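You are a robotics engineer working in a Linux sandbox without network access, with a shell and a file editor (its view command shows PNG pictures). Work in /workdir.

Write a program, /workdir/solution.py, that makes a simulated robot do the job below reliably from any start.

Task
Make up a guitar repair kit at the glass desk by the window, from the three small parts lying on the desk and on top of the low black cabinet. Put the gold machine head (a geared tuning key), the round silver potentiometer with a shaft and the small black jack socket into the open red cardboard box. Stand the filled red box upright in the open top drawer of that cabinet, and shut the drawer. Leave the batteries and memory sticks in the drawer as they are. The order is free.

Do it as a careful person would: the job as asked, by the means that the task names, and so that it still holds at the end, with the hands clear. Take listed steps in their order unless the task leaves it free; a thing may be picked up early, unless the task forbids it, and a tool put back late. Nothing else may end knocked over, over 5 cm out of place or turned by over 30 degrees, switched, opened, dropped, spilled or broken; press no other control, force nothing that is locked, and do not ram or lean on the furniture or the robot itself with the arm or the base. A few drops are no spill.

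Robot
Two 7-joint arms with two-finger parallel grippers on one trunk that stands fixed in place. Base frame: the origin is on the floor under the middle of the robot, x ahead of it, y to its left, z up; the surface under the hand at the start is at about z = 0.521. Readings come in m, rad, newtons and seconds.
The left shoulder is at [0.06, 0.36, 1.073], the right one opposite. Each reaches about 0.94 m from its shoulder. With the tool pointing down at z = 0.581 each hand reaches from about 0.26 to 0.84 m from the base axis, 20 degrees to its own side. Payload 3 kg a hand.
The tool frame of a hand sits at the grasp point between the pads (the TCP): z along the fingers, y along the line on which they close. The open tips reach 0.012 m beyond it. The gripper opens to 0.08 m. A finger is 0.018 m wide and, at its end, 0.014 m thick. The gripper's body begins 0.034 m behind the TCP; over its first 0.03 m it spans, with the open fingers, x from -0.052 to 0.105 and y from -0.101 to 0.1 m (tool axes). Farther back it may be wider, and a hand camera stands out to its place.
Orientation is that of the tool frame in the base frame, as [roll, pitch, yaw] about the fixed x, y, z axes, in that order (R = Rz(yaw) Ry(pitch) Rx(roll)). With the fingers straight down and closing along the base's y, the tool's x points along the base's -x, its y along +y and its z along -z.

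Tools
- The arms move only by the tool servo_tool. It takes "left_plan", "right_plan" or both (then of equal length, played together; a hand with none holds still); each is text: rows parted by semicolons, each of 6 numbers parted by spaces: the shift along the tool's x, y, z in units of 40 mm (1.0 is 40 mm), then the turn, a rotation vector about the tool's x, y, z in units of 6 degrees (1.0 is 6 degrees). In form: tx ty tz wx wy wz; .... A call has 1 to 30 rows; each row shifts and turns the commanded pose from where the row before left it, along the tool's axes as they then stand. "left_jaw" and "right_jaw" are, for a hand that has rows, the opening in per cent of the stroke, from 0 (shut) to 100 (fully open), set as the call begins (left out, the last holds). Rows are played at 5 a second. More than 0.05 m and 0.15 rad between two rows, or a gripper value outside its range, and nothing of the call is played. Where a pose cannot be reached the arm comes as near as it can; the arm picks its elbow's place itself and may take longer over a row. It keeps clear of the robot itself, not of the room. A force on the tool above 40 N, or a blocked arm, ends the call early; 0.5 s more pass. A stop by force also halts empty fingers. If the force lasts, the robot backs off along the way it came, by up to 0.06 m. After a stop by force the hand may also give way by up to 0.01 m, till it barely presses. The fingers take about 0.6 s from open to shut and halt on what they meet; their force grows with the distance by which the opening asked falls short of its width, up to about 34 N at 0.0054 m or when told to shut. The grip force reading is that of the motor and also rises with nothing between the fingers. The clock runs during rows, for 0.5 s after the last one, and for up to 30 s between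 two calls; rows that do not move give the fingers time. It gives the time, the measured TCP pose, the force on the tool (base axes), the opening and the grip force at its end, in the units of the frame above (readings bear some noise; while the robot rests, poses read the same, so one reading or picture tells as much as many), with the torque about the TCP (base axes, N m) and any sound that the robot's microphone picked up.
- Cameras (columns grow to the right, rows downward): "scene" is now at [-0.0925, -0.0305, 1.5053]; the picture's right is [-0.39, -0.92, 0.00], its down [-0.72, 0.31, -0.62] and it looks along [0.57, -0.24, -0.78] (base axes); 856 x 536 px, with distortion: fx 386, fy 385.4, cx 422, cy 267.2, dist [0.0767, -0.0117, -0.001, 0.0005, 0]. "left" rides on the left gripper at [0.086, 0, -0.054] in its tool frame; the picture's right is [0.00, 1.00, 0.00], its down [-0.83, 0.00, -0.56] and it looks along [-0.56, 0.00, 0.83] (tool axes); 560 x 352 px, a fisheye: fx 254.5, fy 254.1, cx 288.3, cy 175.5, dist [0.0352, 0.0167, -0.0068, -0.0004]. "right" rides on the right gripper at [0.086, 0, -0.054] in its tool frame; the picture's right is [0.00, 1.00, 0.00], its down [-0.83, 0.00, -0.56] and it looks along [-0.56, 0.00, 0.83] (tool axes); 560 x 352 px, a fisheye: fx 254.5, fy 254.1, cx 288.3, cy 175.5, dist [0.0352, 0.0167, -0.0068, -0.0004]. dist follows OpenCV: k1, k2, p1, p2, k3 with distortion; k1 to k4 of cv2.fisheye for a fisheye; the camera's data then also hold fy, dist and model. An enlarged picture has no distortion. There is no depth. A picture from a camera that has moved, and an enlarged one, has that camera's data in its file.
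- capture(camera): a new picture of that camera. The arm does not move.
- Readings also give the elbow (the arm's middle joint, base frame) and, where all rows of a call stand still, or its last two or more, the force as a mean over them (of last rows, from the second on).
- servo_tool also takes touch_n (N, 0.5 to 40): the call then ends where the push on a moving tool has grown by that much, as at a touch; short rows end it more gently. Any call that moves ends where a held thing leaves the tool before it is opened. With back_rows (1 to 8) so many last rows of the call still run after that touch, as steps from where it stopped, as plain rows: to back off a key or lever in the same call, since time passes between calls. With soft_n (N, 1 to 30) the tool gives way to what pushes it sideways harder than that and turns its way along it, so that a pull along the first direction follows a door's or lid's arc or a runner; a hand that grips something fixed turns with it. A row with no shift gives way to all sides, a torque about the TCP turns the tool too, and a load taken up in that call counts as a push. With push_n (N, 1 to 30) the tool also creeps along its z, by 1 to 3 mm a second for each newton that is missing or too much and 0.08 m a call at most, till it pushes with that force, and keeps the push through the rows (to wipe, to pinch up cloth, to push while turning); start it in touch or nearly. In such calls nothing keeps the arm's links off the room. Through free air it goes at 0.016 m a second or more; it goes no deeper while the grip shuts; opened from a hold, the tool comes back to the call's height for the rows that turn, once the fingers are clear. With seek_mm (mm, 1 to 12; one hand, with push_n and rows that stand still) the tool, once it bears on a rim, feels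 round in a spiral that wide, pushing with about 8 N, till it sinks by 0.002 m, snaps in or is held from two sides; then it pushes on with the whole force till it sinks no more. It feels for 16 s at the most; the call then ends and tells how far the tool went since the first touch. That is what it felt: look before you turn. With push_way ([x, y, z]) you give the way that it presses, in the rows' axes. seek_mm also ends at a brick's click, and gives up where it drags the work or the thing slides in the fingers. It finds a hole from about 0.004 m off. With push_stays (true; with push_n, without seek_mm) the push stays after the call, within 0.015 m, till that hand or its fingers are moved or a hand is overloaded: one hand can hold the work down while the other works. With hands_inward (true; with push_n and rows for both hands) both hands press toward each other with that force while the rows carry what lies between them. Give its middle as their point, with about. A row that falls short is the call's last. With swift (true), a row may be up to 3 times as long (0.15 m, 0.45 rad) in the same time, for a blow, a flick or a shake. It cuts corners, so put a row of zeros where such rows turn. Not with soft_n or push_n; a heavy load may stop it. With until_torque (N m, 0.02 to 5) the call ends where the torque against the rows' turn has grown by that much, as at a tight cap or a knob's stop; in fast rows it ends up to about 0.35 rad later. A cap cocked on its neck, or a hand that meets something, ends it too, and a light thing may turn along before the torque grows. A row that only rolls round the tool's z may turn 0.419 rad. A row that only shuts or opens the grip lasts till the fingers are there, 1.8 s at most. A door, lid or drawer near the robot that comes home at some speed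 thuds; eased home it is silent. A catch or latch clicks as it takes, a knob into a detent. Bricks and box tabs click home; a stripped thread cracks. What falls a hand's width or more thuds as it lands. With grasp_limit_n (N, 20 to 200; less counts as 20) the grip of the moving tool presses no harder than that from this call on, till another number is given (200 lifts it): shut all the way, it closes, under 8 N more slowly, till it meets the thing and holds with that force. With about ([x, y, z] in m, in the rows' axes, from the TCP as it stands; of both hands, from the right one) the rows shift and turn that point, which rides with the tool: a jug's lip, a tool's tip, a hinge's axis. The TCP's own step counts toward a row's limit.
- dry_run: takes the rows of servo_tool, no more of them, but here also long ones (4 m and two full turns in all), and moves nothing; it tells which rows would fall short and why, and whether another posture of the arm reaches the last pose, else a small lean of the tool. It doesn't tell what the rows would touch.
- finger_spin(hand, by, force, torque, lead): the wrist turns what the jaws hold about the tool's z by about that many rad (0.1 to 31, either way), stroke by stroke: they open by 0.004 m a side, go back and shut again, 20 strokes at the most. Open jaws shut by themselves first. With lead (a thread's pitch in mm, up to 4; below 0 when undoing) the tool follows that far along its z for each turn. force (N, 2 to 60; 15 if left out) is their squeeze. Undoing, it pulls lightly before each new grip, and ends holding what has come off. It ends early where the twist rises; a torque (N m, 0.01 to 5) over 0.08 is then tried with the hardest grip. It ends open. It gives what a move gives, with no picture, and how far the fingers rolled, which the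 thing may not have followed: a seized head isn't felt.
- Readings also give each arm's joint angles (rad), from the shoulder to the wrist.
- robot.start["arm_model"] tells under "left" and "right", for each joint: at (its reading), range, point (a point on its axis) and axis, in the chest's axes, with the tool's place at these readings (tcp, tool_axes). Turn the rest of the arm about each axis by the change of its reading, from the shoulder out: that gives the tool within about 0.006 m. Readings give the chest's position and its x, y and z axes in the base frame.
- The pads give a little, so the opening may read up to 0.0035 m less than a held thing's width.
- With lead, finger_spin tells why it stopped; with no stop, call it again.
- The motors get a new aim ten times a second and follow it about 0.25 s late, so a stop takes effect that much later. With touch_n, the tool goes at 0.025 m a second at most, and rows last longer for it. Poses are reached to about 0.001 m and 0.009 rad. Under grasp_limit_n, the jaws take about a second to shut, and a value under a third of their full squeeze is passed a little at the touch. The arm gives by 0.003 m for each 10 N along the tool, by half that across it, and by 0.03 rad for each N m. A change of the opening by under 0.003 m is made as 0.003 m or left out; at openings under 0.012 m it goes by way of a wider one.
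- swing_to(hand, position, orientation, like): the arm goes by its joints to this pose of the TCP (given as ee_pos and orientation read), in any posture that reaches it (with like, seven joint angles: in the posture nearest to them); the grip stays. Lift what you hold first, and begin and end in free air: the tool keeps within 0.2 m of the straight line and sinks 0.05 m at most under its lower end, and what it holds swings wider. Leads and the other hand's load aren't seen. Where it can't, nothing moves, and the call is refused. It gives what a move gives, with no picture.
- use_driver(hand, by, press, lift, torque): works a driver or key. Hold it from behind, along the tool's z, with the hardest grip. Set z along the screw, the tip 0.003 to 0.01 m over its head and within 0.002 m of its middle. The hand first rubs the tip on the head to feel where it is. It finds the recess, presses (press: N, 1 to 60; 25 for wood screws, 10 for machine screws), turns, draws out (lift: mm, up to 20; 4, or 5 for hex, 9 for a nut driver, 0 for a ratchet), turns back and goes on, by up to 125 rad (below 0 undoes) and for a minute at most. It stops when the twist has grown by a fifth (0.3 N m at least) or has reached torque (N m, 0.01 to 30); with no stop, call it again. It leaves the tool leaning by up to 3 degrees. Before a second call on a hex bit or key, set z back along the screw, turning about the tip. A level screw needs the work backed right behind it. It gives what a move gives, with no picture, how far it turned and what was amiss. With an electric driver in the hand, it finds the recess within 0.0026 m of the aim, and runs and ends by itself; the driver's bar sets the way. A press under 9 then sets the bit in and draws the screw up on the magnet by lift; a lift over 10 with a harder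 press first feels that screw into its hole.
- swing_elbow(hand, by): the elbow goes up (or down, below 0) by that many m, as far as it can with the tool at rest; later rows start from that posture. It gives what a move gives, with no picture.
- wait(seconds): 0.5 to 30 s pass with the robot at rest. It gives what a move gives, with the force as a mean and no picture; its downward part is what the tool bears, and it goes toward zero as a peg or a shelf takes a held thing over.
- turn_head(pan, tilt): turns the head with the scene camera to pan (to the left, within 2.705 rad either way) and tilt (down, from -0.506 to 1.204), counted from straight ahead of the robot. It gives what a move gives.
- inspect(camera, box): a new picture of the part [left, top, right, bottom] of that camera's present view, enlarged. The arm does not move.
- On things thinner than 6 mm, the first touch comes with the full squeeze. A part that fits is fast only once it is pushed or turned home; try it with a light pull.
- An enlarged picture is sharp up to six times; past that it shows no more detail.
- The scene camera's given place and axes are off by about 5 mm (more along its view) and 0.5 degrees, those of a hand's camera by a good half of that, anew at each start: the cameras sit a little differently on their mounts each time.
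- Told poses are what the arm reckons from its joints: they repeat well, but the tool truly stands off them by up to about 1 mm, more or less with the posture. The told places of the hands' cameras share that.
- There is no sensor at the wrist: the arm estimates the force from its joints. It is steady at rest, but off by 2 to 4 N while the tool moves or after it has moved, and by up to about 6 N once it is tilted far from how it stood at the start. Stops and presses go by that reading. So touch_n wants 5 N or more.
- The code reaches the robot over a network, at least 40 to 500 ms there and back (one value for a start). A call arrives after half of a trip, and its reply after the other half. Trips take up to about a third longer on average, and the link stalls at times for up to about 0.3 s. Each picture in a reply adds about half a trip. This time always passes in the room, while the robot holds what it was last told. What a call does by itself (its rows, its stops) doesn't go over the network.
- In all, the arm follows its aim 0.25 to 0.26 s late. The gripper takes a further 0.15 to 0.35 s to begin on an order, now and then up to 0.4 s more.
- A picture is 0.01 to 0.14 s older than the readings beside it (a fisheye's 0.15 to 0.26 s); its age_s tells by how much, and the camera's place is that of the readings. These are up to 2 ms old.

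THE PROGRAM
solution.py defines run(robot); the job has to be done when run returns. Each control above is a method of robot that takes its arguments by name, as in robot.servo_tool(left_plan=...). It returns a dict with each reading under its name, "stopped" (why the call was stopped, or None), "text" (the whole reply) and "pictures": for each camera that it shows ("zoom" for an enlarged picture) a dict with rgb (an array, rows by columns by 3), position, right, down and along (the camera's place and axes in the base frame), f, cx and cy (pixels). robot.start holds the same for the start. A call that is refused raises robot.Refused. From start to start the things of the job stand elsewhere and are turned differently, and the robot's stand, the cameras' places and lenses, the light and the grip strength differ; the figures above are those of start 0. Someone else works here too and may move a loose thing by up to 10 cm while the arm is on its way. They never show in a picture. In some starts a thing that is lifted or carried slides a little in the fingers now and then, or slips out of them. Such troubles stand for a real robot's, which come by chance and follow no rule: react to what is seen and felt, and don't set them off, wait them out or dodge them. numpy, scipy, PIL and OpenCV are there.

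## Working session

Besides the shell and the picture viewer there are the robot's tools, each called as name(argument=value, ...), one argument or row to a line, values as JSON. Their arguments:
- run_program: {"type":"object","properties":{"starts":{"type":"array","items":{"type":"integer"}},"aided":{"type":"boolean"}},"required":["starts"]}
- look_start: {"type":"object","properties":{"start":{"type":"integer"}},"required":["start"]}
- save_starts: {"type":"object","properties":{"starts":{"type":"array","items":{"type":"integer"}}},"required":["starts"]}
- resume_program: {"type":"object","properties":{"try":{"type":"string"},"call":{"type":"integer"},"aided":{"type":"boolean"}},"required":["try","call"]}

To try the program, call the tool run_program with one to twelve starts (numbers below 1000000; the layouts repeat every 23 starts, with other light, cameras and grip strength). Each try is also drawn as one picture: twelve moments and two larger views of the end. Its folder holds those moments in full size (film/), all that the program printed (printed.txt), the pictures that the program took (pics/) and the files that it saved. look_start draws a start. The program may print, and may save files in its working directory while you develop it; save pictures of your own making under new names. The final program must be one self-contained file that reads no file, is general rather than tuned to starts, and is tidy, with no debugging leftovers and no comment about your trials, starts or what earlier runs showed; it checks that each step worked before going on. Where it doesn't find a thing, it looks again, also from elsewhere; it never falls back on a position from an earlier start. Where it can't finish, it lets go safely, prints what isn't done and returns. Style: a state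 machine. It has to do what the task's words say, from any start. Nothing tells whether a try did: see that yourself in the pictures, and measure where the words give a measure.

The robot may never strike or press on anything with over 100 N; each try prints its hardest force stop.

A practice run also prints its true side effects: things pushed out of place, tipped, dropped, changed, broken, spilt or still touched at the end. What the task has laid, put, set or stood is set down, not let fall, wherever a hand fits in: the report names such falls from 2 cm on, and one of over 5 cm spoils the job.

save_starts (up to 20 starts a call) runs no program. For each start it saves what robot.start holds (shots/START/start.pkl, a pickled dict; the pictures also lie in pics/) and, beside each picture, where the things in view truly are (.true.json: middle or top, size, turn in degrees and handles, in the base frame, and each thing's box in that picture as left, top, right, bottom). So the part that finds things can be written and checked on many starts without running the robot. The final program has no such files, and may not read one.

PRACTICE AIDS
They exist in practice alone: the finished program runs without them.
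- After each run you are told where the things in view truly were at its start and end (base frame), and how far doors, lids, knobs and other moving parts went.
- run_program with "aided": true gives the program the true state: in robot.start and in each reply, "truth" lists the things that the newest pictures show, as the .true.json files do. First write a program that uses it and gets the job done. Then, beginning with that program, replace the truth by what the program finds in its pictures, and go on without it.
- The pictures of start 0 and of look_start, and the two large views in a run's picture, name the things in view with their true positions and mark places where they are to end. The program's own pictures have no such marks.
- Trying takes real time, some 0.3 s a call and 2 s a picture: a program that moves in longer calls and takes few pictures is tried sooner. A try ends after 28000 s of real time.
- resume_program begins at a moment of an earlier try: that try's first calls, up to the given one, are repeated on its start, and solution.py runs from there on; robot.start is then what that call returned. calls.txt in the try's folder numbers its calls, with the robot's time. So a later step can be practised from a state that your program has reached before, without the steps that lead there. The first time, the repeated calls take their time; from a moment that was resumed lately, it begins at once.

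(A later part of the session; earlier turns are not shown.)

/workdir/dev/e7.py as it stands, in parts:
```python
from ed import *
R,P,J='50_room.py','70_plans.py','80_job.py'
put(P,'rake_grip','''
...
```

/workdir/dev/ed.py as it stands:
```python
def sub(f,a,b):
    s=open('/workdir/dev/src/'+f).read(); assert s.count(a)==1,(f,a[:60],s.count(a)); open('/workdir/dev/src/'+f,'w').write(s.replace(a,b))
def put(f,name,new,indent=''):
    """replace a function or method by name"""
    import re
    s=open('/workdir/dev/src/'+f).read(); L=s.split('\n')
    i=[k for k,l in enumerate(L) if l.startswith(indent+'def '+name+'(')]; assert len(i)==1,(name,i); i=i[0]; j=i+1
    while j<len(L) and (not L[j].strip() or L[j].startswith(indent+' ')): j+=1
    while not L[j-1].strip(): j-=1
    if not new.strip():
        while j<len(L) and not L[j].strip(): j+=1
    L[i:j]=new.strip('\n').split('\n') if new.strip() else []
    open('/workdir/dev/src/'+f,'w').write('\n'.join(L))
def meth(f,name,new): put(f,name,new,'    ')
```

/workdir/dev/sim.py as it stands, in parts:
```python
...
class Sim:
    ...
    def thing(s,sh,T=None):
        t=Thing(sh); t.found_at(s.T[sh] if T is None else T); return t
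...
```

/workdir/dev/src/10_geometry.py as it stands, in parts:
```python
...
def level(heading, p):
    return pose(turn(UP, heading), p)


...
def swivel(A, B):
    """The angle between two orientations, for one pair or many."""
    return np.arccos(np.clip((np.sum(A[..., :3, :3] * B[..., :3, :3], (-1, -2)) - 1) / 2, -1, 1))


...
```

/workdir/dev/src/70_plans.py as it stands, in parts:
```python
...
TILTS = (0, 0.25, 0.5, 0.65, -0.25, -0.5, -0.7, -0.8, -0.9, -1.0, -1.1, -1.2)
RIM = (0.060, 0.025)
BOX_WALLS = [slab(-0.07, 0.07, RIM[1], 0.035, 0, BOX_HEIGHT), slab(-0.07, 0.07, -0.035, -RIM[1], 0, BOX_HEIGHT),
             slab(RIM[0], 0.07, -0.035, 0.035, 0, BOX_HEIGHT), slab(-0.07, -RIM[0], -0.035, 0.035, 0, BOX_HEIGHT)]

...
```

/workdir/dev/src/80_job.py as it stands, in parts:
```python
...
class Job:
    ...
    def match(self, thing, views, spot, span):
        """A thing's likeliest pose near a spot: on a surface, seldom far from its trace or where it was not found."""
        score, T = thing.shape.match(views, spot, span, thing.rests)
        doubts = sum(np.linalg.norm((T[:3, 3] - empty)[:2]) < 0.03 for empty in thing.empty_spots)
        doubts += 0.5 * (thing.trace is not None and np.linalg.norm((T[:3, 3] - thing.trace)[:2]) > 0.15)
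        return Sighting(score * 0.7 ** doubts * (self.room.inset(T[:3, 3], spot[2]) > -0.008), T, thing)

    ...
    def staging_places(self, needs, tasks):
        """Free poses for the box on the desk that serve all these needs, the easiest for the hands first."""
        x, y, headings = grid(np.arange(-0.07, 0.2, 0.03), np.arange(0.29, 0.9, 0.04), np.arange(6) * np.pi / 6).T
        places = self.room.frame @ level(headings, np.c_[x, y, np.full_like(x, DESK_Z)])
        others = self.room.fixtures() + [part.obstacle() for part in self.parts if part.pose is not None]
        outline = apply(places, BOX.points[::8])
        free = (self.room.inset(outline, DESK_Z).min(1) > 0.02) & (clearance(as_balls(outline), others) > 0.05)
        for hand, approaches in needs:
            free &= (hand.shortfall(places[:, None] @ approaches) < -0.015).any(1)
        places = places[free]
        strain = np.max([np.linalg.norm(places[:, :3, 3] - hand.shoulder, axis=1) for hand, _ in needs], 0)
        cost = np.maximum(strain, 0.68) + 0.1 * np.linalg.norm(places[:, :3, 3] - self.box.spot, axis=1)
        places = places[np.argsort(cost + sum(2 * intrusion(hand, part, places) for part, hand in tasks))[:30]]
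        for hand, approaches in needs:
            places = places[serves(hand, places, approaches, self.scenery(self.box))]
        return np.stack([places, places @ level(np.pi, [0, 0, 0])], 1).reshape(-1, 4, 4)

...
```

```bash
cd /workdir; ls runs/024_start62; cat runs/024_start62/printed.txt | head -40; grep -n "" runs/024_start62/dev.txt | sed -n 1,220p | cut -c1-200
```

```text
calls.txt
dev.txt
film
film.png
pics
printed.txt
rec.pkl
snaps.pkl
solution.py
put_part: the potentiometer does not go into the box
put_part: the potentiometer does not go into the box
put_part: the potentiometer does not go into the box
put_part: the potentiometer does not go into the box
put_part: the potentiometer does not go into the box
pick_part: the left hand has no grip on the machine head
The kit is in the drawer and the drawer is shut.
1:#0 t=0 survey  
2:#0 t=6 search  
3:    #9 match red box 0.24 span 0.07 v1 r1 [0.538 0.324 0.789] up 1.00 err [ 4.  5. -0.] 1
4:    #17 match machine 0.27 span 0.028 v1 r1 [0.943 0.239 0.708] up 1.00 err [ 6. 12. -0.] 2
5:    #22 match jack so 0.25 span 0.028 v1 r1 [0.447 0.665 0.758] up 1.00 err [ 0. -3. -0.] 1
6:    #22 match potenti 0.14 span 0.028 v1 r1 [0.449 0.667 0.765] up 1.00 err [123.  83.  -0.] -8
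7:    #22 match potenti 0.27 span 0.028 v1 r1 [0.324 0.581 0.765] up 1.00 err [-2. -3. -0.] 1
8:#22 t=54 pick_part left jack socket
9:    #27 match jack so 0.36 span 0.03 v1 r1 [0.447 0.666 0.758] up 1.00 err [ 0. -2. -0.] 0
10:    #30 take left jack so [0.446 0.666 0.766] sweep 0 tilt 0.00 bite 7.0 width 17.4 got 17.4 short -0.302
11:#30 t=64 put_part  
12:      truth jack soc [0.446, 0.666, 0.772] 65.0 0 
13:      truth jack soc [0.524, 0.325, 0.864] -5.0 1 
14:    #34 match red box 0.24 span 0.04 v1 r1 [0.534 0.315 0.789] up 1.00 err [-0. -4. -0.] -1
15:      truth jack soc [0.519, 0.316, 0.864] -7.0 1 
16:      truth jack soc [0.519, 0.315, 0.791] -7.0 1 
17:      truth jack soc [0.519, 0.315, 0.761] -7.0 0 
18:#38 t=79 check_box  
19:    #40 match red box 0.23 span 0.04 v1 r1 [0.533 0.316 0.789] up 1.00 err [-1. -3. -0.] -1
20:#40 t=81 pick_part left potentiometer
21:    #45 match potenti 0.33 span 0.03 v1 r1 [0.323 0.585 0.765] up 1.00 err [-3.  1. -0.] 1
22:    #48 take left potenti [0.326 0.584 0.782] sweep 0 tilt 0.00 bite 5.6 width 5.3 got 4.9 short -0.446
23:#48 t=94 put_part  
24:      truth two hund [0.323, 0.584, 0.779] -102.0 0 
25:      truth two hund [0.483, 0.462, 0.797] -7.0 0 
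26:      truth two hund [0.556, 0.313, 0.872] 72.0 1 
27:    #53 match red box 0.21 span 0.04 v1 r1 [0.535 0.319 0.789] up 1.00 err [ 1.  0. -0.] -1
28:      truth two hund [0.513, 0.322, 0.872] -94.0 1 
29:    #56 match red box 0.28 span 0.04 v1 r1 [0.531 0.316 0.789] up 1.00 err [-3. -3. -0.] 0
30:      truth two hund [0.554, 0.313, 0.871] 72.0 0 
31:    #59 match red box 0.20 span 0.04 v1 r1 [0.535 0.319 0.789] up 1.00 err [ 1. -0. -0.] -1
32:      truth two hund [0.512, 0.322, 0.871] -93.0 0 
33:    #62 match red box 0.29 span 0.04 v1 r1 [0.531 0.316 0.789] up 1.00 err [-3. -3. -0.] 0
34:      truth two hund [0.533, 0.315, 0.87] -5.0 0 
35:      truth two hund [0.553, 0.313, 0.871] 72.0 0 
36:    #66 match red box 0.20 span 0.04 v1 r1 [0.535 0.319 0.789] up 1.00 err [ 1.  0. -0.] -1
37:      truth two hund [0.512, 0.322, 0.871] -94.0 0 
38:    #69 match red box 0.28 span 0.04 v1 r1 [0.532 0.316 0.789] up 1.00 err [-2. -3. -0.] 0
39:   SETBACK the potentiometer does not go into the box
40:#69 t=149 recover  
41:      truth two hund [0.323, 0.585, 0.778] -102.0 1 
42:      truth two hund [0.324, 0.586, 0.765] -103.0 0 
43:   #71 servo_tool stopped in row 6 (left hand): the force on the tool changed by as much as was asked; the c [] [0.3267, 0.5851, 0.7826] 0.0049
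44:#74 t=159 pick_part left potentiometer
45:    #79 match potenti 0.33 span 0.03 v1 r1 [0.321 0.586 0.765] up 1.00 err [-3. -0. -0.] 1
46:    #82 take left potenti [0.323 0.585 0.782] sweep 0 tilt 0.00 bite 5.6 width 5.3 got 7.5 short -0.447
47:#82 t=170 put_part  
48:      truth two hund [0.321, 0.586, 0.779] -103.0 1 
49:      truth two hund [0.474, 0.47, 0.793] -5.0 0 
50:      truth two hund [0.553, 0.312, 0.869] 87.0 0 
51:    #87 match red box 0.21 span 0.04 v1 r1 [0.534 0.32  0.789] up 1.00 err [ 0.  1. -0.] -1
52:      truth two hund [0.53, 0.315, 0.869] -9.0 1 
53:      truth two hund [0.511, 0.323, 0.871] -93.0 1 
54:    #91 match red box 0.28 span 0.04 v1 r1 [0.531 0.315 0.789] up 1.00 err [-3. -4. -0.] 0
55:      truth two hund [0.534, 0.315, 0.871] 2.0 1 
56:      truth two hund [0.554, 0.312, 0.871] 87.0 1 
57:    #95 match red box 0.21 span 0.04 v1 r1 [0.534 0.32  0.789] up 1.00 err [ 0.  1. -0.] -1
58:      truth two hund [0.531, 0.316, 0.871] -9.0 1 
59:      truth two hund [0.511, 0.322, 0.871] -93.0 1 
60:    #99 match red box 0.28 span 0.04 v1 r1 [0.531 0.316 0.789] up 1.00 err [-3. -3. -0.] 0
61:      truth two hund [0.533, 0.316, 0.871] 2.0 1 
62:      truth two hund [0.553, 0.313, 0.871] 86.0 1 
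63:    #103 match red box 0.21 span 0.04 v1 r1 [0.535 0.32  0.789] up 1.00 err [ 1.  1. -0.] -1
64:      truth two hund [0.531, 0.316, 0.871] -9.0 1 
65:      truth two hund [0.512, 0.322, 0.871] -93.0 1 
66:    #107 match red box 0.29 span 0.04 v1 r1 [0.531 0.316 0.789] up 1.00 err [-3. -3. -0.] 0
67:   SETBACK the potentiometer does not go into the box
68:#107 t=230 recover  
69:      truth two hund [0.322, 0.588, 0.781] -104.0 1 
70:      truth two hund [0.322, 0.588, 0.765] -105.0 0 
71:   #109 servo_tool stopped in row 7 (left hand): the force on the tool changed by as much as was asked; the c [] [0.3247, 0.5866, 0.7808] 0.0075
72:#112 t=238 pick_part left potentiometer
73:    #117 match potenti 0.33 span 0.03 v1 r1 [0.319 0.588 0.765] up 1.00 err [-3.  0. -0.] 1
74:    #120 take left potenti [0.322 0.587 0.782] sweep 0 tilt 0.00 bite 5.6 width 5.3 got 4.9 short -0.447
75:#120 t=249 put_part  
76:      truth two hund [0.319, 0.588, 0.779] -105.0 1 
77:      truth two hund [0.483, 0.46, 0.797] -5.0 1 
78:      truth two hund [0.554, 0.313, 0.872] 73.0 1 
79:    #125 match red box 0.20 span 0.04 v1 r1 [0.535 0.319 0.789] up 1.00 err [ 1. -0. -0.] -1
80:      truth two hund [0.511, 0.323, 0.871] -92.0 0 
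81:    #128 match red box 0.29 span 0.04 v1 r1 [0.531 0.316 0.789] up 1.00 err [-3. -3. -0.] 0
82:      truth two hund [0.554, 0.312, 0.871] 73.0 0 
83:    #131 match red box 0.20 span 0.04 v1 r1 [0.535 0.319 0.789] up 1.00 err [ 1. -0. -0.] -1
84:      truth two hund [0.513, 0.322, 0.871] -93.0 0 
85:    #134 match red box 0.29 span 0.04 v1 r1 [0.532 0.316 0.789] up 1.00 err [-2. -3. -0.] 0
86:      truth two hund [0.554, 0.312, 0.871] 73.0 0 
87:    #137 match red box 0.20 span 0.04 v1 r1 [0.535 0.319 0.789] up 1.00 err [ 1.  0. -0.] -1
88:      truth two hund [0.512, 0.322, 0.871] -93.0 0 
89:    #140 match red box 0.28 span 0.04 v1 r1 [0.531 0.316 0.789] up 1.00 err [-3. -3. -0.] 0
90:   SETBACK the potentiometer does not go into the box
91:#140 t=297 recover  
92:      truth two hund [0.321, 0.589, 0.778] -105.0 0 
93:      truth two hund [0.322, 0.589, 0.765] -105.0 0 
94:   #142 servo_tool stopped in row 6 (left hand): the force on the tool changed by as much as was asked; the c [] [0.3241, 0.5883, 0.7827] 0.0049
95:#145 t=307 pick_part left potentiometer
96:    #150 match potenti 0.33 span 0.03 v1 r1 [0.318 0.59  0.765] up 1.00 err [-4. -0. -0.] 1
97:    #153 take left potenti [0.321 0.589 0.782] sweep 0 tilt 0.00 bite 5.6 width 5.3 got 4.9 short -0.446
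98:#153 t=318 put_part  
99:      truth two hund [0.319, 0.59, 0.779] -106.0 0 
100:      truth two hund [0.484, 0.459, 0.796] -6.0 0 
101:      truth two hund [0.553, 0.313, 0.87] 72.0 0 
102:    #158 match red box 0.21 span 0.04 v1 r1 [0.535 0.319 0.789] up 1.00 err [ 1.  0. -0.] -1
103:      truth two hund [0.53, 0.315, 0.869] -23.0 1 
104:      truth two hund [0.512, 0.322, 0.87] -108.0 1 
105:    #162 match red box 0.27 span 0.04 v1 r1 [0.532 0.316 0.789] up 1.00 err [-2. -3. -0.] -1
106:      truth two hund [0.534, 0.315, 0.87] -13.0 0 
107:      truth two hund [0.555, 0.314, 0.872] 71.0 1 
108:    #166 match red box 0.21 span 0.04 v1 r1 [0.535 0.319 0.789] up 1.00 err [ 1. -0. -0.] -1
109:      truth two hund [0.531, 0.315, 0.871] -24.0 0 
110:      truth two hund [0.513, 0.322, 0.871] -108.0 1 
111:    #170 match red box 0.26 span 0.04 v1 r1 [0.533 0.316 0.789] up 1.00 err [-1. -3. -0.] -1
112:      truth two hund [0.534, 0.315, 0.872] -13.0 1 
113:      truth two hund [0.555, 0.314, 0.872] 71.0 1 
114:    #174 match red box 0.21 span 0.04 v1 r1 [0.535 0.319 0.789] up 1.00 err [ 1.  0. -0.] -1
115:      truth two hund [0.531, 0.315, 0.871] -24.0 1 
116:      truth two hund [0.512, 0.322, 0.872] -109.0 0 
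117:    #178 match red box 0.27 span 0.04 v1 r1 [0.532 0.316 0.789] up 1.00 err [-2. -3. -0.] -1
118:   SETBACK the potentiometer does not go into the box
119:#178 t=375 recover  
120:      truth two hund [0.319, 0.591, 0.78] -107.0 0 
121:      truth two hund [0.319, 0.59, 0.765] -107.0 0 
122:   #180 servo_tool stopped in row 7 (left hand): the force on the tool changed by as much as was asked; the c [] [0.322, 0.5898, 0.7817] 0.0049
123:#183 t=384 pick_part left potentiometer
124:    #188 match potenti 0.32 span 0.03 v1 r1 [0.316 0.592 0.765] up 1.00 err [-4. -0. -0.] 1
125:      truth two hund [0.316, 0.592, 0.765] -107.0 1 
126:    #191 take left potenti [0.319 0.591 0.782] sweep 0 tilt 0.00 bite 5.6 width 5.3 got 7.5 short -0.446
127:#191 t=394 put_part  
128:      truth two hund [0.316, 0.592, 0.779] -107.0 1 
129:      truth two hund [0.473, 0.474, 0.792] -7.0 1 
130:      truth two hund [0.553, 0.312, 0.873] 87.0 1 
131:    #196 match red box 0.21 span 0.04 v1 r1 [0.535 0.32  0.789] up 1.00 err [ 1.  1. -0.] -1
132:      truth two hund [0.531, 0.315, 0.871] -9.0 1 
133:      truth two hund [0.513, 0.322, 0.871] -93.0 1 
134:    #200 match red box 0.28 span 0.04 v1 r1 [0.531 0.316 0.789] up 1.00 err [-3. -3. -0.] 0
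135:      truth two hund [0.534, 0.315, 0.869] 2.0 1 
136:      truth two hund [0.553, 0.314, 0.87] 86.0 1 
137:    #204 match red box 0.21 span 0.04 v1 r1 [0.535 0.32  0.789] up 1.00 err [ 1.  1. -0.] -1
138:      truth two hund [0.531, 0.315, 0.869] -9.0 0 
139:      truth two hund [0.512, 0.322, 0.869] -93.0 0 
140:    #208 match red box 0.29 span 0.04 v1 r1 [0.531 0.316 0.789] up 1.00 err [-3. -3. -0.] 0
141:      truth two hund [0.535, 0.315, 0.869] 2.0 1 
142:      truth two hund [0.554, 0.313, 0.869] 87.0 1 
143:    #212 match red box 0.21 span 0.04 v1 r1 [0.534 0.32  0.789] up 1.00 err [ 0.  1. -0.] -1
144:      truth two hund [0.532, 0.316, 0.87] -9.0 1 
145:      truth two hund [0.513, 0.322, 0.87] -94.0 0 
146:    #216 match red box 0.29 span 0.04 v1 r1 [0.532 0.316 0.789] up 1.00 err [-2. -3. -0.] 0
147:   SETBACK the potentiometer does not go into the box
148:#216 t=449 recover  
149:      truth two hund [0.315, 0.592, 0.779] -108.0 0 
150:      truth two hund [0.316, 0.592, 0.765] -108.0 0 
151:   #218 servo_tool stopped in row 6 (left hand): the force on the tool changed by as much as was asked; the c [] [0.3183, 0.591, 0.7825] 0.0049
152:#221 t=459 pick_part left potentiometer
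153:    #226 match potenti 0.32 span 0.03 v1 r1 [0.312 0.592 0.765] up 1.00 err [-4.  0. -0.] 1
154:      truth two hund [0.312, 0.592, 0.765] -109.0 0 
155:    #229 take left potenti [0.315 0.592 0.782] sweep 0 tilt 0.00 bite 5.6 width 5.3 got 4.9 short -0.449
156:#229 t=470 put_part  
157:      truth two hund [0.312, 0.592, 0.779] -109.0 0 
158:      truth two hund [0.481, 0.461, 0.799] -7.0 0 
159:      truth two hund [0.553, 0.313, 0.873] 72.0 1 
160:    #234 match red box 0.20 span 0.04 v1 r1 [0.535 0.319 0.789] up 1.00 err [ 1. -0. -0.] -1
161:      truth two hund [0.531, 0.315, 0.871] -23.0 0 
162:      truth two hund [0.513, 0.321, 0.871] -108.0 1 
163:    #238 match red box 0.27 span 0.04 v1 r1 [0.533 0.316 0.789] up 1.00 err [-1. -3. -0.] 0
164:      truth two hund [0.535, 0.314, 0.871] -13.0 1 
165:      truth two hund [0.555, 0.314, 0.871] 72.0 1 
166:    #242 match red box 0.21 span 0.04 v1 r1 [0.535 0.319 0.789] up 1.00 err [ 1.  0. -0.] -1
167:      truth two hund [0.532, 0.316, 0.872] -24.0 0 
168:      truth two hund [0.513, 0.322, 0.871] -109.0 0 
169:    #246 match red box 0.27 span 0.04 v1 r1 [0.532 0.316 0.789] up 1.00 err [-2. -3. -0.] 0
170:      truth two hund [0.549, 0.315, 0.871] -108.0 0 
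171:    #249 match red box 0.27 span 0.04 v1 r1 [0.531 0.317 0.789] up 1.00 err [-3. -2. -0.] -1
172:      truth two hund [0.549, 0.315, 0.78] -109.0 0 
173:      truth two hund [0.549, 0.315, 0.768] -109.0 0 
174:#253 t=515 check_box  
175:    #255 match red box 0.25 span 0.04 v1 r1 [0.531 0.317 0.789] up 1.00 err [-3. -2. -0.] -1
176:#255 t=518 stage_box  
177:    #260 match red box 0.19 span 0.04 v1 r1 [0.534 0.318 0.789] up 1.00 err [-0. -1. -0.] 0
178:    #264 take left red box [0.534 0.318 0.798] sweep 0 tilt 0.00 bite 10.0 width 64.0 got 64.5 short -0.325
179:      truth tea box [0.533, 0.318, 0.803] 174.0 0 
180:      truth two hund [0.549, 0.314, 0.782] -109.0 0 
181:      truth jack soc [0.518, 0.315, 0.775] -6.0 0 
182:      truth tea box [0.53, 0.333, 0.803] 179.0 0 
183:      truth two hund [0.545, 0.33, 0.782] -103.0 0 
184:      truth jack soc [0.515, 0.327, 0.775] -1.0 0 
185:      truth tea box [0.461, 0.419, 0.803] -135.0 0 
186:      truth two hund [0.474, 0.428, 0.782] -58.0 0 
187:      truth jack soc [0.454, 0.405, 0.775] 44.0 0 
188:      truth tea box [0.461, 0.419, 0.789] -135.0 0 
189:      truth two hund [0.474, 0.429, 0.768] -58.0 0 
190:      truth jack soc [0.454, 0.405, 0.761] 44.0 0 
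191:   #268 servo_tool stopped in row 7 (left hand): the force on the tool changed by as much as was asked; the c [] [0.4613, 0.4197, 0.7982] 0.0645
192:    #273 match red box 0.25 span 0.04 v1 r1 [0.46  0.419 0.789] up 1.00 err [-1. -0.  0.] 1
193:#273 t=538 pick_part left machine head
194:    #280 match machine 0.38 span 0.03 v1 r1 [0.937 0.229 0.708] up 1.00 err [ 0.  2. -0.] 0
195:   SETBACK the left hand has no grip on the machine head
196:#280 t=546 recover  
197:#280 t=547 rake_part  
198:    #288 match red box 0.23 span 0.04 v1 r1 [0.46  0.418 0.789] up 1.00 err [-1. -1.  0.] 0
199:    #292 take left red box [0.426 0.384 0.81 ] sweep 0 tilt 0.95 bite 10.0 width 64.0 got 64.4 short -0.486
200:      truth tea box [0.46, 0.419, 0.802] -135.0 0 
201:      truth jack soc [0.454, 0.405, 0.774] 44.0 0 
202:      truth tea box [0.644, 0.409, 0.803] -143.0 0 
203:      truth jack soc [0.636, 0.395, 0.775] 37.0 0 
204:      truth tea box [0.917, 0.15, 0.758] -159.0 0 
205:      truth jack soc [0.905, 0.14, 0.73] 21.0 0 
206:    #295 sweep planned [ 0.68  1.31 -0.64  1.12 -0.72  0.27 -1.43] is [ 0.23  1.22  0.14  1.05 -1.61  0.61 -1.22] links 0.116
207:      truth tea box [0.917, 0.151, 0.729] -159.0 0 
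208:      truth jack soc [0.905, 0.14, 0.701] 21.0 0 
209:   #296 servo_tool stopped in row 12 (left hand): the force on the tool changed by as much as was asked; the  [] [0.8711, 0.1325, 0.7497] 0.0644
210:      truth spare ma [0.867, 0.301, 0.708] -127.0 0 
211:      truth tea box [0.879, 0.227, 0.733] -127.0 1 
212:      truth jack soc [0.874, 0.212, 0.705] 53.0 1 
213:      truth tea box [0.916, 0.152, 0.758] -158.0 0 
214:      truth jack soc [0.904, 0.141, 0.73] 22.0 0 
215:        servo_tool [0.8711, 0.1325, 0.7497] [ 0.24  1.3   0.13  0.98 -1.62  0.6  -1.2 ] links 0.098 [4.2, 1.5, -0.8] 0.0644
216:        wait [0.8711, 0.1326, 0.7497] [ 0.24  1.3   0.13  0.98 -1.62  0.6  -1.2 ] links 0.098 [3.4, 1.4, -0.9] 0.0644
217:        servo_tool [0.85, 0.1874, 0.754] [ 0.28  1.34  0.17  0.88 -1.33  1.08 -1.12] links 0.127 [4.0, 2.8, -4.6] 0.0644
218:        servo_tool [0.8707, 0.1335, 0.7786] [ 0.25  1.22  0.11  1.05 -1.58  0.6  -1.22] links 0.116 [4.2, 2.4, -4.4] 0.0644
219:    expected [0.87  0.294 0.69 ]
220:      truth tea box [0.913, 0.156, 0.773] -158.0 0 
```

```bash
cd /workdir/dev; cat devtools.py; cat sim.py; cat simall.sh
```

```text
# ---- development only
import pickle, time, builtins, traceback
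NAMES={'machine head':'spare machine head','red box':'tea box','potentiometer':'two hundred fifty k potentiometer','jack socket':'jack socket'}
LOG=[]
def note(*a): LOG.append(' '.join(str(x) for x in a))
class Recorder:
    def __init__(self, robot):
        self._robot, self.start, self.Refused, self.calls, self.truth = robot, robot.start, robot.Refused, [], {}
        self.see(robot.start)
    def see(self, r):
        for t in r.get('truth') or []:
            old = self.truth.get(t['name'])
            if old and (t['name'] in NAMES.values() or 'drawer' in t['name']) and 'centre' in t and np.abs(np.subtract(old['centre'], t['centre'])).max() > 0.004: note('      truth', t['name'][:8], t['centre'], t.get('yaw'), t.get('tilt'), t.get('now', ''))
            self.truth[t['name']] = t
    def __getattr__(self, name):
        def call(**kw):
            try: r = getattr(self._robot, name)(**kw)
            except self.Refused as e:
                self.calls.append((name, kw, str(e))); note('   #%d REFUSED' % len(self.calls), name, e); raise
            self.calls.append((name, kw, r)); self.see(r)
            extra = [l[:100] for l in r['text'].split('\n') if 'heard' in l or 'short' in l]
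            if r.get('stopped') or extra:
                h = 'left' if 'left_plan' in kw or kw.get('hand') == 'left' else 'right'
                note('   #%d' % len(self.calls), name, str(r.get('stopped'))[:90], extra, r.get(h + '_ee_pos'), r.get(h + '_grip_width'))
            return r
        return call
def run(robot):
    rec = Recorder(robot); t0 = time.time(); job = Job(rec)
    snaps = []
    def wrap(name):
        f = getattr(job, name)
        def g(*a):
            note('#%d t=%.0f' % (len(rec.calls), time.time() - t0), name, job.hand.name if job.hand and name in ('pick_part', 'stow_box') else '', job.part.name if name == 'pick_part' else '')
            snaps.append((len(rec.calls), name, job.room and dict(vars(job.room)), [(t.pose, t.packed) for t in (job.box, *job.parts)]))
            try: return f(*a)
            except Setback as e: note('   SETBACK', e); raise
        g.__name__ = name; setattr(job, name, g)
    for n in 'survey search stage_box pick_part draw_nearer rake_part put_part check_box stow_box shut_drawer recover finish'.split(): wrap(n)
    match = Shape.match
    def m(self, view, spot, span, rests):
        sc, T = match(self, view, spot, span, rests); t = rec.truth.get(NAMES[self.name])
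        if sc > 0.13 or span == 0.03 or span == 0.04:
            mid = apply(T, (self.corners.min(0) + self.corners.max(0)) / 2)
            note('    #%d match' % len(rec.calls), self.name[:7], '%.2f' % sc, 'span', span, 'v%d r%d' % (len(view), len(rests)), mid.round(3), 'up %.2f' % T[2, 2], *(('err', ((mid - t['centre']) * 1000).round(), round((np.degrees(heading_of(T[:, 0])) - t['yaw'] + 90) % 180 - 90)) if t else ()))
        return sc, T
    Shape.match = m
    take = job.take
    def tk(hand, thing, grip):
        try: take(hand, thing, grip)
        finally: note('    #%d take' % len(rec.calls), hand.name, thing.name[:7], grip.pose[:3, 3].round(3), 'sweep %.0f' % (grip.sweep * 1000), 'tilt %.2f bite %.1f width %.1f got %.1f short %.3f' % (np.arccos(min(1, -grip.pose[2, 2])), grip.bite * 1000, grip.width * 1000, hand.opening * 1000, hand.shortfall(grip.pose)))
    job.take = tk
    sw = job.sweep
    def links(hand):
        return '%s links %.3f' % (hand.joints.round(2), clearance(hand.balls(hand.joints, np.zeros((0, 4))), job.room.furniture() + job.room.fixtures()))
    def sweep(hand, part, stroke):
        note('    #%d sweep planned' % len(rec.calls), stroke.posture.round(2), 'is', links(hand))
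        n = len(rec.calls)
        try: sw(hand, part, stroke)
        finally:
            for name, kw, r in rec.calls[n:]:
                q = np.array(r[hand.name + '_joint angles'])
                note('       ', name, r[hand.name + '_ee_pos'], q.round(2), 'links %.3f' % clearance(hand.balls(q, np.zeros((0, 4))), job.room.furniture() + job.room.fixtures()), r[hand.name + '_contact_force'], r[hand.name + '_grip_width'])
            note('    expected', part.spot.round(3))
    job.sweep = sweep
    vd = job.view_cabinet
    def v(hand): r = vd(hand); note("    drawer", round(job.room.opening, 3), job.room.frame[:2, 3].round(3), r and job.room.measure_drawer(r)); return r
    job.view_cabinet = v
    try: job.run()
    except Exception: note(traceback.format_exc()); print('CRASH')
    finally:
        Shape.match = match; note('t=%.0f' % (time.time() - t0))
        open('dev.txt', 'w').write('\n'.join(LOG) + '\n'); LOG.clear()
        pickle.dump((rec.start, rec.calls), open('rec.pkl', 'wb')); pickle.dump(snaps, open('snaps.pkl', 'wb'))
"""kinematic stand-in: python sim.py mode seeds...   mode: 0 true layouts calm, 1 + troubles, 2 mixed layouts + troubles"""
from t20 import *
import io, contextlib, traceback
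RoomInit=Room.__init__
class Sim:
    Refused=RuntimeError
    def __init__(s,seed,mode):
        s.rng=rng=np.random.default_rng(seed); i=seed%23; j=setup(i); s.start=j.machine.now; s.now=dict(s.start); s.room=j.room; s.mode=mode
        s.arms={h.name:h for h in j.hands}; s.q={n:h.joints for n,h in s.arms.items()}; s.T={t.shape:t.pose for t in (j.box,*j.parts)}
        s.held={n:None for n in s.q}; s.jaw={n:.08 for n in s.q}; s.log=[]; s.inside={}; s.calls=0; s.bad=[]
        for h in s.arms.values(): h.low,h.high=h.low-.04,h.high+.04
        if mode==2:
            for sh in s.T:
                for _ in range(200):
                    o=setup(rng.integers(23)); t=[t for t in (o.box,*o.parts) if t.shape is sh][0]
                    T=level(rng.uniform(0,6.3),apply(s.room.frame,o.room.local(t.pose[:3,3])+[*rng.normal(0,.02,2),0]))
                    if s.fits(sh,T): s.T[sh]=T; break
        s.moves=(mode>0)*rng.integers(0,3); s.slips=(mode>0)*rng.integers(0,2); s.slip_at=None; s.far=1
        if mode==3: s.moves=s.slips=0
    def thing(s,sh,T=None):
        t=Thing(sh); t.found_at(s.T[sh] if T is None else T); return t
    def fits(s,sh,T,far=.945):
        P=np.insert(apply(T,sh.points[::6]),3,0,axis=1)
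        return s.room.inset(P[:,:3],T[2,3]).min()>.004 and clearance(P,s.room.fixtures()+[s.thing(o).obstacle() for o in s.T if o is not sh and o not in s.inside])>.02 and min(np.linalg.norm(T[:3,3]+.035*UP-h.shoulder) for h in s.arms.values())<(.9 if sh is BOX else far)
    def reply(s,stopped=None):
        s.calls+=1
        for n,h in s.arms.items():
            T=h.forward(s.q[n]); s.now=dict(s.now,**{n+'_ee_pos':T[:3,3],n+'_orientation':Rotation.from_matrix(T[:3,:3]).as_euler('xyz'),n+'_joint angles':s.q[n],n+'_grip_width':s.jaw[n],'stopped':stopped})
        return s.now
    def wait(s,**k): return s.reply()
    def put(s,sh,T):
        s.T[sh]=T
        if sh is BOX:
            for o,rel in s.inside.items(): s.T[o]=T@rel
    def go(s,n,q,what):
        h=s.arms[n]; s.q[n]=q; T=h.forward(q)
        if s.held[n]: s.put(s.held[n][0],T@s.held[n][1])
        o='left' if n=='right' else 'right'
        if s.held[n] and s.held[n][0] is BOX:
            for sh in s.T:
                if sh is BOX or sh in s.inside: continue
                C=apply(np.linalg.inv(s.T[BOX])@s.T[sh],sh.corners); m=apply(np.linalg.inv(s.T[BOX])@s.T[sh],sh.middle); sd=np.sign(m[1]); pen=.032-(sd*C[:,1]).min()
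                if abs(m[0])<.072 and C[:,2].max()>0 and C[:,2].min()<.05 and pen>0:
                    if pen>.01: s.bad.append('crush#%d %s'%(s.calls,(np.r_[m,C[:,2].max()]*1e3).round()))
                    s.T[sh]=shifted(s.T[sh],pen*sd*s.T[BOX][:3,1]*[1,1,0])
        obs=s.room.fixtures()+s.room.furniture()+s.room.drawer()[1:]+[(s.T[BOX]@f,a,b) for f,a,b in BOX_WALLS]*(not s.held[n] or s.held[n][0] is not BOX)*bool(s.jaw[n]<.06)
        B=h.balls(q,hand_balls(s.jaw[n])); c=clearance(B,obs)
        if c<-.0035: s.bad.append('hit%d(%s %.0f #%d)'%(np.argmin([clearance(B,[x]) for x in obs]),what,c*1e3,s.calls))
        return T
    def swing_to(s,hand,position,orientation,like):
        for q in np.linspace(s.q[hand],like,5)[1:]: s.go(hand,q,'swing')
        return s.reply()
    def release(s,n):
        sh=s.held[n][0]; s.held[n]=None; T=s.T[sh]; mid=apply(T,sh.middle); low=apply(T,sh.corners)[:,2].min(); rel=apply(np.linalg.inv(s.T[BOX]),mid)
        if sh is not BOX and (np.abs(rel[:2])<RIM).all(): s.inside[sh]=np.linalg.inv(s.T[BOX])@T; return
        u=s.room.under(mid); s.log.append('fall %.0f'%((low-u[2])*1e3))
        if s.room.inset(u,u[2])<0: s.bad.append('floor'); u[2]=0
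        s.put(sh,level(heading_of(T[:,0]),u)@(sh.rests[s.rng.integers(len(sh.rests))] if sh is not BOX and (low-u[2]>.04 or T[2,2]<.8) else sh.rests[0]))
    def servo_tool(s,touch_n=None,grasp_limit_n=None,**k):
        n='left' if 'left_plan' in k else 'right'; h=s.arms[n]; T=h.forward(s.q[n])
        if n+'_jaw' in k:
            want=k[n+'_jaw']*.0008
            if s.held[n] and want>s.jaw[n]: s.release(n)
            if want<s.jaw[n]-.004 and not s.held[n]:
                for sh in s.T:
                    if sh in s.inside: continue
                    M=np.linalg.inv(s.T[sh])@T; a,b=sh.crossing(apply(M,grid(np.linspace(-.009,.009,10),[0],np.linspace(-.012,.011,12))),M[:3,1])
                    a,b=a.min(),b.max()
                    if b-a>want and a>-s.jaw[n]/2-.002 and b<s.jaw[n]/2+.002:
                        s.put(sh,shifted(s.T[sh],-(a+b)/2*T[:3,1])); s.held[n]=(sh,np.linalg.inv(T)@s.T[sh]); want=b-a
                        s.slip_at=s.rng.integers(5,30) if s.slips and s.rng.random()<.4 else None
            if not s.held[n] or want>0: s.jaw[n]=want
        if touch_n==8 and s.moves and s.jaw[n]>.01 and s.rng.random()<.4:
            sh=min((x for x in s.T if x not in s.inside),key=lambda x:gap(s.T[x],T))
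            for _ in range(20):
                a=s.rng.uniform(0,6.3); N=nudged(s.T[sh],np.array([[*(s.rng.uniform(.05,.1)*np.array([np.cos(a),np.sin(a)])),s.rng.normal(0,.2)]]))[0]
                if s.fits(sh,N): s.put(sh,N); s.moves-=1; s.log.append('moved '+sh.name); break
        if touch_n==8 and s.mode==3 and s.far and s.jaw[n]>.01:
            sh=min((x for x in s.T if x not in s.inside),key=lambda x:gap(s.T[x],T))
            for _ in range(100*(sh is not BOX)):
                a=s.rng.uniform(0,6.3); N=nudged(s.T[sh],np.array([[*(s.rng.uniform(.06,.1)*np.array([np.cos(a),np.sin(a)])),s.rng.normal(0,.2)]]))[0]
                r=np.linalg.norm(apply(N,sh.middle)-h.shoulder)
                if r>.97 and s.fits(sh,N,2): s.put(sh,N); s.far=0; s.log.append('far %s %.3f %s'%(sh.name[:4],r,s.room.local(N[:3,3])[:2].round(2))); break
        for row in k[n+'_plan'].split(';'):
            r=np.array(row.split(),float); assert np.linalg.norm(r[:3])<=1.25 and np.linalg.norm(r[3:])*6<8.59,row
            T=T@pose(Rotation.from_rotvec(r[3:]*6,degrees=True).as_matrix(),r[:3]*.04); q0=s.q[n]; N=s.go(n,h.solve(T[None],q0,20)[0][0],'servo')
            if s.held[n]:
                sh=s.held[n][0]; C=apply(s.T[sh],sh.corners); u=s.room.under(C.mean(0))
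                if C[:,2].min()<u[2]-.0015 and r[:3].any() and s.room.inset(u,u[2])>0:
                    if not touch_n: s.bad.append('ram#%d'%s.calls)
                    s.go(n,q0,'servo'); return s.reply('touch')
                if s.slip_at is not None and not touch_n:
                    s.slip_at-=1
                    if s.slip_at<0: s.slips-=1; s.slip_at=None; s.log.append('slip '+sh.name); s.release(n); s.jaw[n]=0; return s.reply('left')
            elif s.jaw[n]==0 and touch_n:
                p=s.room.local(N[:3,3])
                if p[2]<FRONT_Z and -p[0]-.011<s.room.opening and -p[0]>s.room.opening-.03:
                    new=max(0,-p[0]-.011)
                    if abs(s.T[BOX][2,3]-DRAWER_Z)<.01: s.put(BOX,shifted(s.T[BOX],(s.room.opening-new)*s.room.frame[:3,0]))
                    s.room.opening=new
                    if new==0: return s.reply('touch')
        return s.reply()
def play(seed,mode,verbose=False):
    s=Sim(seed,mode); rng=s.rng; steps=[]
    def init(self,views): self.frame=nudged(s.room.frame,rng.normal(0,[.004,.004,.004])[None])[0]; self.lead=2; self.opening=.3+rng.normal(0,.005)
    Room.__init__=init; Room.refine=lambda *a:None; Room.measure_drawer=lambda *a,**k:max(0,s.room.opening+rng.normal(0,.004))
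    Machine.unveiled=lambda self,p:None
    Machine.capture=lambda self,c:[h for h in self.hands if h.name==c][0].camera()
    Machine.picture_of=lambda self,c,r,hand=None:hand.camera() if hand else self.head
    job=Job(s); bias=rng.normal(0,.008,3)*[1,1,0]
    def see(sh,view,spot,span):
        T=s.T[sh]; mid=apply(T,sh.middle); head=view is job.machine.head
        screens=s.room.fixtures()+s.room.furniture()[:1]*int(mid[2]<.74)+([s.thing(BOX).obstacle()] if sh is not BOX else [])
        if sh in s.inside or np.abs(mid-spot)[:2].max()>span or abs(apply(T,sh.corners)[:,2].min()-spot[2])>.02 or not (head or view.shows(mid)) or not in_sight(view.eye,mid+.005*UP,screens)[0]: return .03,level(0,spot)
        return .3,nudged(T,np.r_[bias[:2]*head+rng.normal(0,.0015,2),rng.normal(0,.02)][None])[0]
    Shape.match=lambda self,views,spot,span,rests:max((see(self,v,spot,span) for v in views),key=lambda x:x[0])
    Job.sightings=lambda self,wanted,view,centre:[Sighting(*see(t.shape,view,centre,self.room.tile),t) for t in wanted]
    for name in 'search stage_box pick_part draw_nearer rake_part put_part stow_box shut_drawer'.split():
        def wrap(name=name,f=getattr(job,name)):
            def g(): steps.append({'pick_part':'pick','stage_box':'STAGE','stow_box':'stow'}.get(name,name[:4])+(':'+job.hand.name[0]+(job.part.name[0] if name=='pick_part' else '') if name in('pick_part','stage_box','stow_box') else '')); return f()
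            g.__name__=name; setattr(job,name,g)
        wrap()
    out=io.StringIO(); t=time.time()
    with contextlib.redirect_stdout(out):
        try: job.run()
        except Exception: print(traceback.format_exc()[-700:])
    ok=len(s.inside)==3 and s.room.opening==0 and abs(s.T[BOX][2,3]-DRAWER_Z)<.01
    lines=[l for l in out.getvalue().strip().split('\n') if not l.startswith('The kit') and 'slipped' not in l and 'missed' not in l]
    falls=[l for l in s.log if not l.startswith('fall') or abs(int(l[5:]))>8]
    print(seed,'ok' if ok else 'FAIL',f'{time.time()-t:.0f}s',' '.join(x for x in steps if x not in('put_','revi','shut','sear')),falls or '',s.bad[:3] or '',list(dict.fromkeys(lines)) or '',flush=True)
    return s,job
if __name__=='__main__':
    for a in sys.argv[2:]: play(int(a),int(sys.argv[1]))
export OMP_NUM_THREADS=1 OPENBLAS_NUM_THREADS=1
python sim.py $1 $(seq $2 2 $3) > o0.txt 2>&1 & python sim.py $1 $(seq $(($2+1)) 2 $3) > o1.txt 2>&1; wait; sort -n o0.txt o1.txt > o.txt
```

```bash
cd /workdir/dev; python - <<'E'
from ed import *
sub('80_job.py','''        score, T = thing.shape.match(views, spot, span, thing.rests)
''','''        score, T = thing.shape.match(views, spot, span, thing.rests)
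        if thing is self.box and thing.pose is not None and swivel(T, thing.pose) > np.pi / 2:
            T = T @ END_FOR_END  # it looks the same either way
''')
sub('80_job.py','places @ level(np.pi, [0, 0, 0])]','places @ END_FOR_END]')
sub('70_plans.py','''RIM = (0.060, 0.025)
''','''RIM = (0.060, 0.025)
END_FOR_END = level(np.pi, [0, 0, 0])
''')
E
cd ..; for s in 54 60 53; do echo == $s; grep -n -A22 "sweep planned" runs/024_start$s/dev.txt | cut -c1-190; done
```

```text
== 54
40:    #91 sweep planned [ 0.21  1.   -0.05  1.6   0.07 -0.41 -3.13] is [ 0.04  1.    0.08  1.19 -2.58  0.   -0.64] links 0.137
41-      truth tea box [0.898, 0.228, 0.789] -7.0 0 
42-   #92 servo_tool stopped in row 13 (left hand): the force on the tool changed by as much as was asked; the  [] [0.8491, 0.2331, 0.8112] 0.0642
43-      truth tea box [0.91, 0.258, 0.792] 24.0 1 
44-      truth jack soc [0.942, 0.326, 0.758] -157.0 0 
45-      truth tea box [0.904, 0.293, 0.792] 57.0 1 
46-      truth jack soc [0.898, 0.373, 0.758] -123.0 0 
47-      truth tea box [0.898, 0.228, 0.816] -7.0 1 
48-        servo_tool [0.8491, 0.2331, 0.8112] [ 0.01  1.06  0.12  1.17 -2.62  0.04 -0.64] links 0.107 [1.3, 3.0, -2.1] 0.0642
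49-        wait [0.8491, 0.2331, 0.8112] [ 0.01  1.06  0.12  1.17 -2.62  0.04 -0.64] links 0.107 [1.8, 3.2, -2.3] 0.0642
50-        servo_tool [0.8649, 0.2374, 0.8146] [ 0.32  1.03 -0.23  1.3  -1.46  0.36 -1.14] links 0.102 [2.4, -1.7, -2.7] 0.0642
51-        servo_tool [0.8777, 0.2507, 0.8145] [ 0.33  1.24 -0.11  0.91 -1.02  1.   -1.24] links 0.092 [2.8, -3.0, -3.3] 0.0642
52-        servo_tool [0.8487, 0.2334, 0.8387] [ 0.08  1.    0.03  1.19 -2.56 -0.   -0.62] links 0.135 [2.7, 0.1, -1.6] 0.0642
53-    expected [0.889 0.359 0.75 ]
54-      truth tea box [0.872, 0.27, 0.817] 10.0 0 
55-      truth tea box [0.699, 0.431, 0.816] 90.0 1 
56-      truth tea box [0.701, 0.433, 0.789] 90.0 0 
57-   #99 servo_tool stopped in row 12 (left hand): the force on the tool changed by as much as was asked; the  [] [0.702, 0.3825, 0.8106] 0.0642
58-    #104 match red box 0.27 span 0.04 v1 r1 [0.698 0.433 0.789] up 1.00 err [-2. -0.  0.] 1
59-#104 t=179 pick_part left jack socket
60-    #111 match jack so 0.28 span 0.03 v1 r1 [0.899 0.371 0.758] up 1.00 err [ 1. -2. -0.] 0
61-    #115 match jack so 0.32 span 0.03 v1 r1 [0.899 0.371 0.758] up 1.00 err [ 1. -2. -0.] 1
62-    #118 take left jack so [0.896 0.373 0.767] sweep 0 tilt 0.25 bite 7.0 width 17.4 got 17.3 short -0.000
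--
112:    #190 sweep planned [-0.22  1.1   0.15  1.63 -0.28 -0.51 -3.16] is [ 0.02  1.   -0.02  1.36  2.56  0.19  0.52] links 0.153
113-      truth tea box [0.879, -0.383, 0.729] 6.0 0 
114-      truth two hund [0.902, -0.377, 0.708] 100.0 0 
115-      truth jack soc [0.863, -0.382, 0.701] -174.0 0 
116-   #191 servo_tool stopped in row 13 (right hand): the force on the tool changed by as much as was asked; the [] [0.8282, -0.3883, 0.7507] 0.0642
117-      truth spare ma [0.896, -0.256, 0.708] 27.0 0 
118-      truth tea box [0.873, -0.328, 0.732] 26.0 1 
119-      truth two hund [0.893, -0.315, 0.711] 121.0 1 
120-      truth jack soc [0.858, -0.333, 0.704] -154.0 1 
121-      truth tea box [0.878, -0.383, 0.757] 6.0 1 
122-      truth two hund [0.901, -0.378, 0.736] 101.0 1 
123-      truth jack soc [0.862, -0.383, 0.729] -174.0 1 
124-        servo_tool [0.8282, -0.3883, 0.7507] [ 0.03  1.06 -0.05  1.32  2.6   0.23  0.5 ] links 0.126 [-3.4, -1.4, 2.0] 0.0642
125-        wait [0.8271, -0.3883, 0.7506] [ 0.04  1.06 -0.05  1.33  2.61  0.23  0.5 ] links 0.126 [-2.5, -1.1, 2.2] 0.0642
126-        servo_tool [0.8275, -0.3506, 0.7543] [-0.08  1.03  0.12  1.41  1.99  0.36  0.74] links 0.124 [-3.5, -1.8, 0.5] 0.0642
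127-        servo_tool [0.8275, -0.3892, 0.7792] [ 0.01  1.   -0.02  1.36  2.56  0.19  0.52] links 0.153 [-2.6, 0.5, 0.2] 0.0642
128-    expected [ 0.887 -0.253  0.69 ]
129-      truth tea box [0.878, -0.376, 0.772] 7.0 0 
130-      truth two hund [0.901, -0.37, 0.751] 102.0 0 
131-      truth jack soc [0.861, -0.376, 0.744] -173.0 0 
132-      truth tea box [0.69, -0.061, 0.804] 92.0 0 
133-      truth two hund [0.686, -0.037, 0.783] -174.0 0 
134-      truth jack soc [0.688, -0.077, 0.776] -88.0 0 
== 60
48:    #101 sweep planned [ 0.62  1.08 -0.45  1.58  0.35 -0.31 -2.89] is [ 0.4   1.   -0.37  1.28 -1.99  0.02 -0.76] links 0.136
49-      truth tea box [0.891, 0.199, 0.789] 3.0 0 
50-   #102 servo_tool stopped in row 12 (left hand): the force on the tool changed by as much as was asked; the  [] [0.8439, 0.1964, 0.8096] 0.0645
51-      truth tea box [0.895, 0.238, 0.792] 44.0 1 
52-      truth jack soc [0.906, 0.316, 0.758] 44.0 0 
53-      truth tea box [0.889, 0.199, 0.819] 3.0 1 
54-        servo_tool [0.8439, 0.1964, 0.8096] [ 0.37  1.05 -0.3   1.23 -2.11  0.07 -0.66] links 0.105 [1.4, -0.1, 1.9] 0.0645
55-        wait [0.8427, 0.1965, 0.8094] [ 0.36  1.05 -0.3   1.24 -2.12  0.07 -0.65] links 0.105 [1.5, -0.6, 2.1] 0.0645
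56-        servo_tool [0.8618, 0.2057, 0.813] [ 0.42  1.12 -0.18  1.15 -1.12  0.76 -1.19] links 0.093 [-0.5, 0.5, 1.6] 0.0645
57-        servo_tool [0.8424, 0.1965, 0.8395] [ 0.4   0.99 -0.36  1.29 -2.    0.03 -0.75] links 0.136 [2.0, -0.1, -0.5] 0.0645
58-    expected [0.897 0.31  0.75 ]
59-      truth tea box [0.876, 0.194, 0.819] 8.0 1 
60-      truth tea box [0.642, 0.096, 0.817] 92.0 1 
61-      truth tea box [0.644, 0.097, 0.789] 92.0 0 
62-   #108 servo_tool stopped in row 13 (left hand): the force on the tool changed by as much as was asked; the  [] [0.6448, 0.0498, 0.8093] 0.0645
63-    #113 match red box 0.30 span 0.04 v1 r1 [0.642 0.1   0.789] up 1.00 err [-1.  3.  0.] 1
64-#113 t=187 pick_part left jack socket
65-    #123 match jack so 0.12 span 0.03 v1 r1 [0.905 0.315 0.758] up 1.00 err [-1. -1. -0.] 1
66-    #124 match jack so 0.20 span 0.028 v1 r1 [0.906 0.314 0.758] up 1.00 err [-0. -2. -0.] -1
67-    #128 match jack so 0.04 span 0.03 v1 r1 [0.895 0.349 0.758] up 1.00 err [-11.  33.  -0.] -32
68-    #129 match jack so 0.20 span 0.028 v1 r1 [0.906 0.314 0.758] up 1.00 err [ 0. -2. -0.] -1
69-    #132 take left jack so [0.896 0.325 0.767] sweep 0 tilt 0.70 bite 7.0 width 17.4 got 17.4 short -0.029
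70-#132 t=215 put_part  
== 53
```

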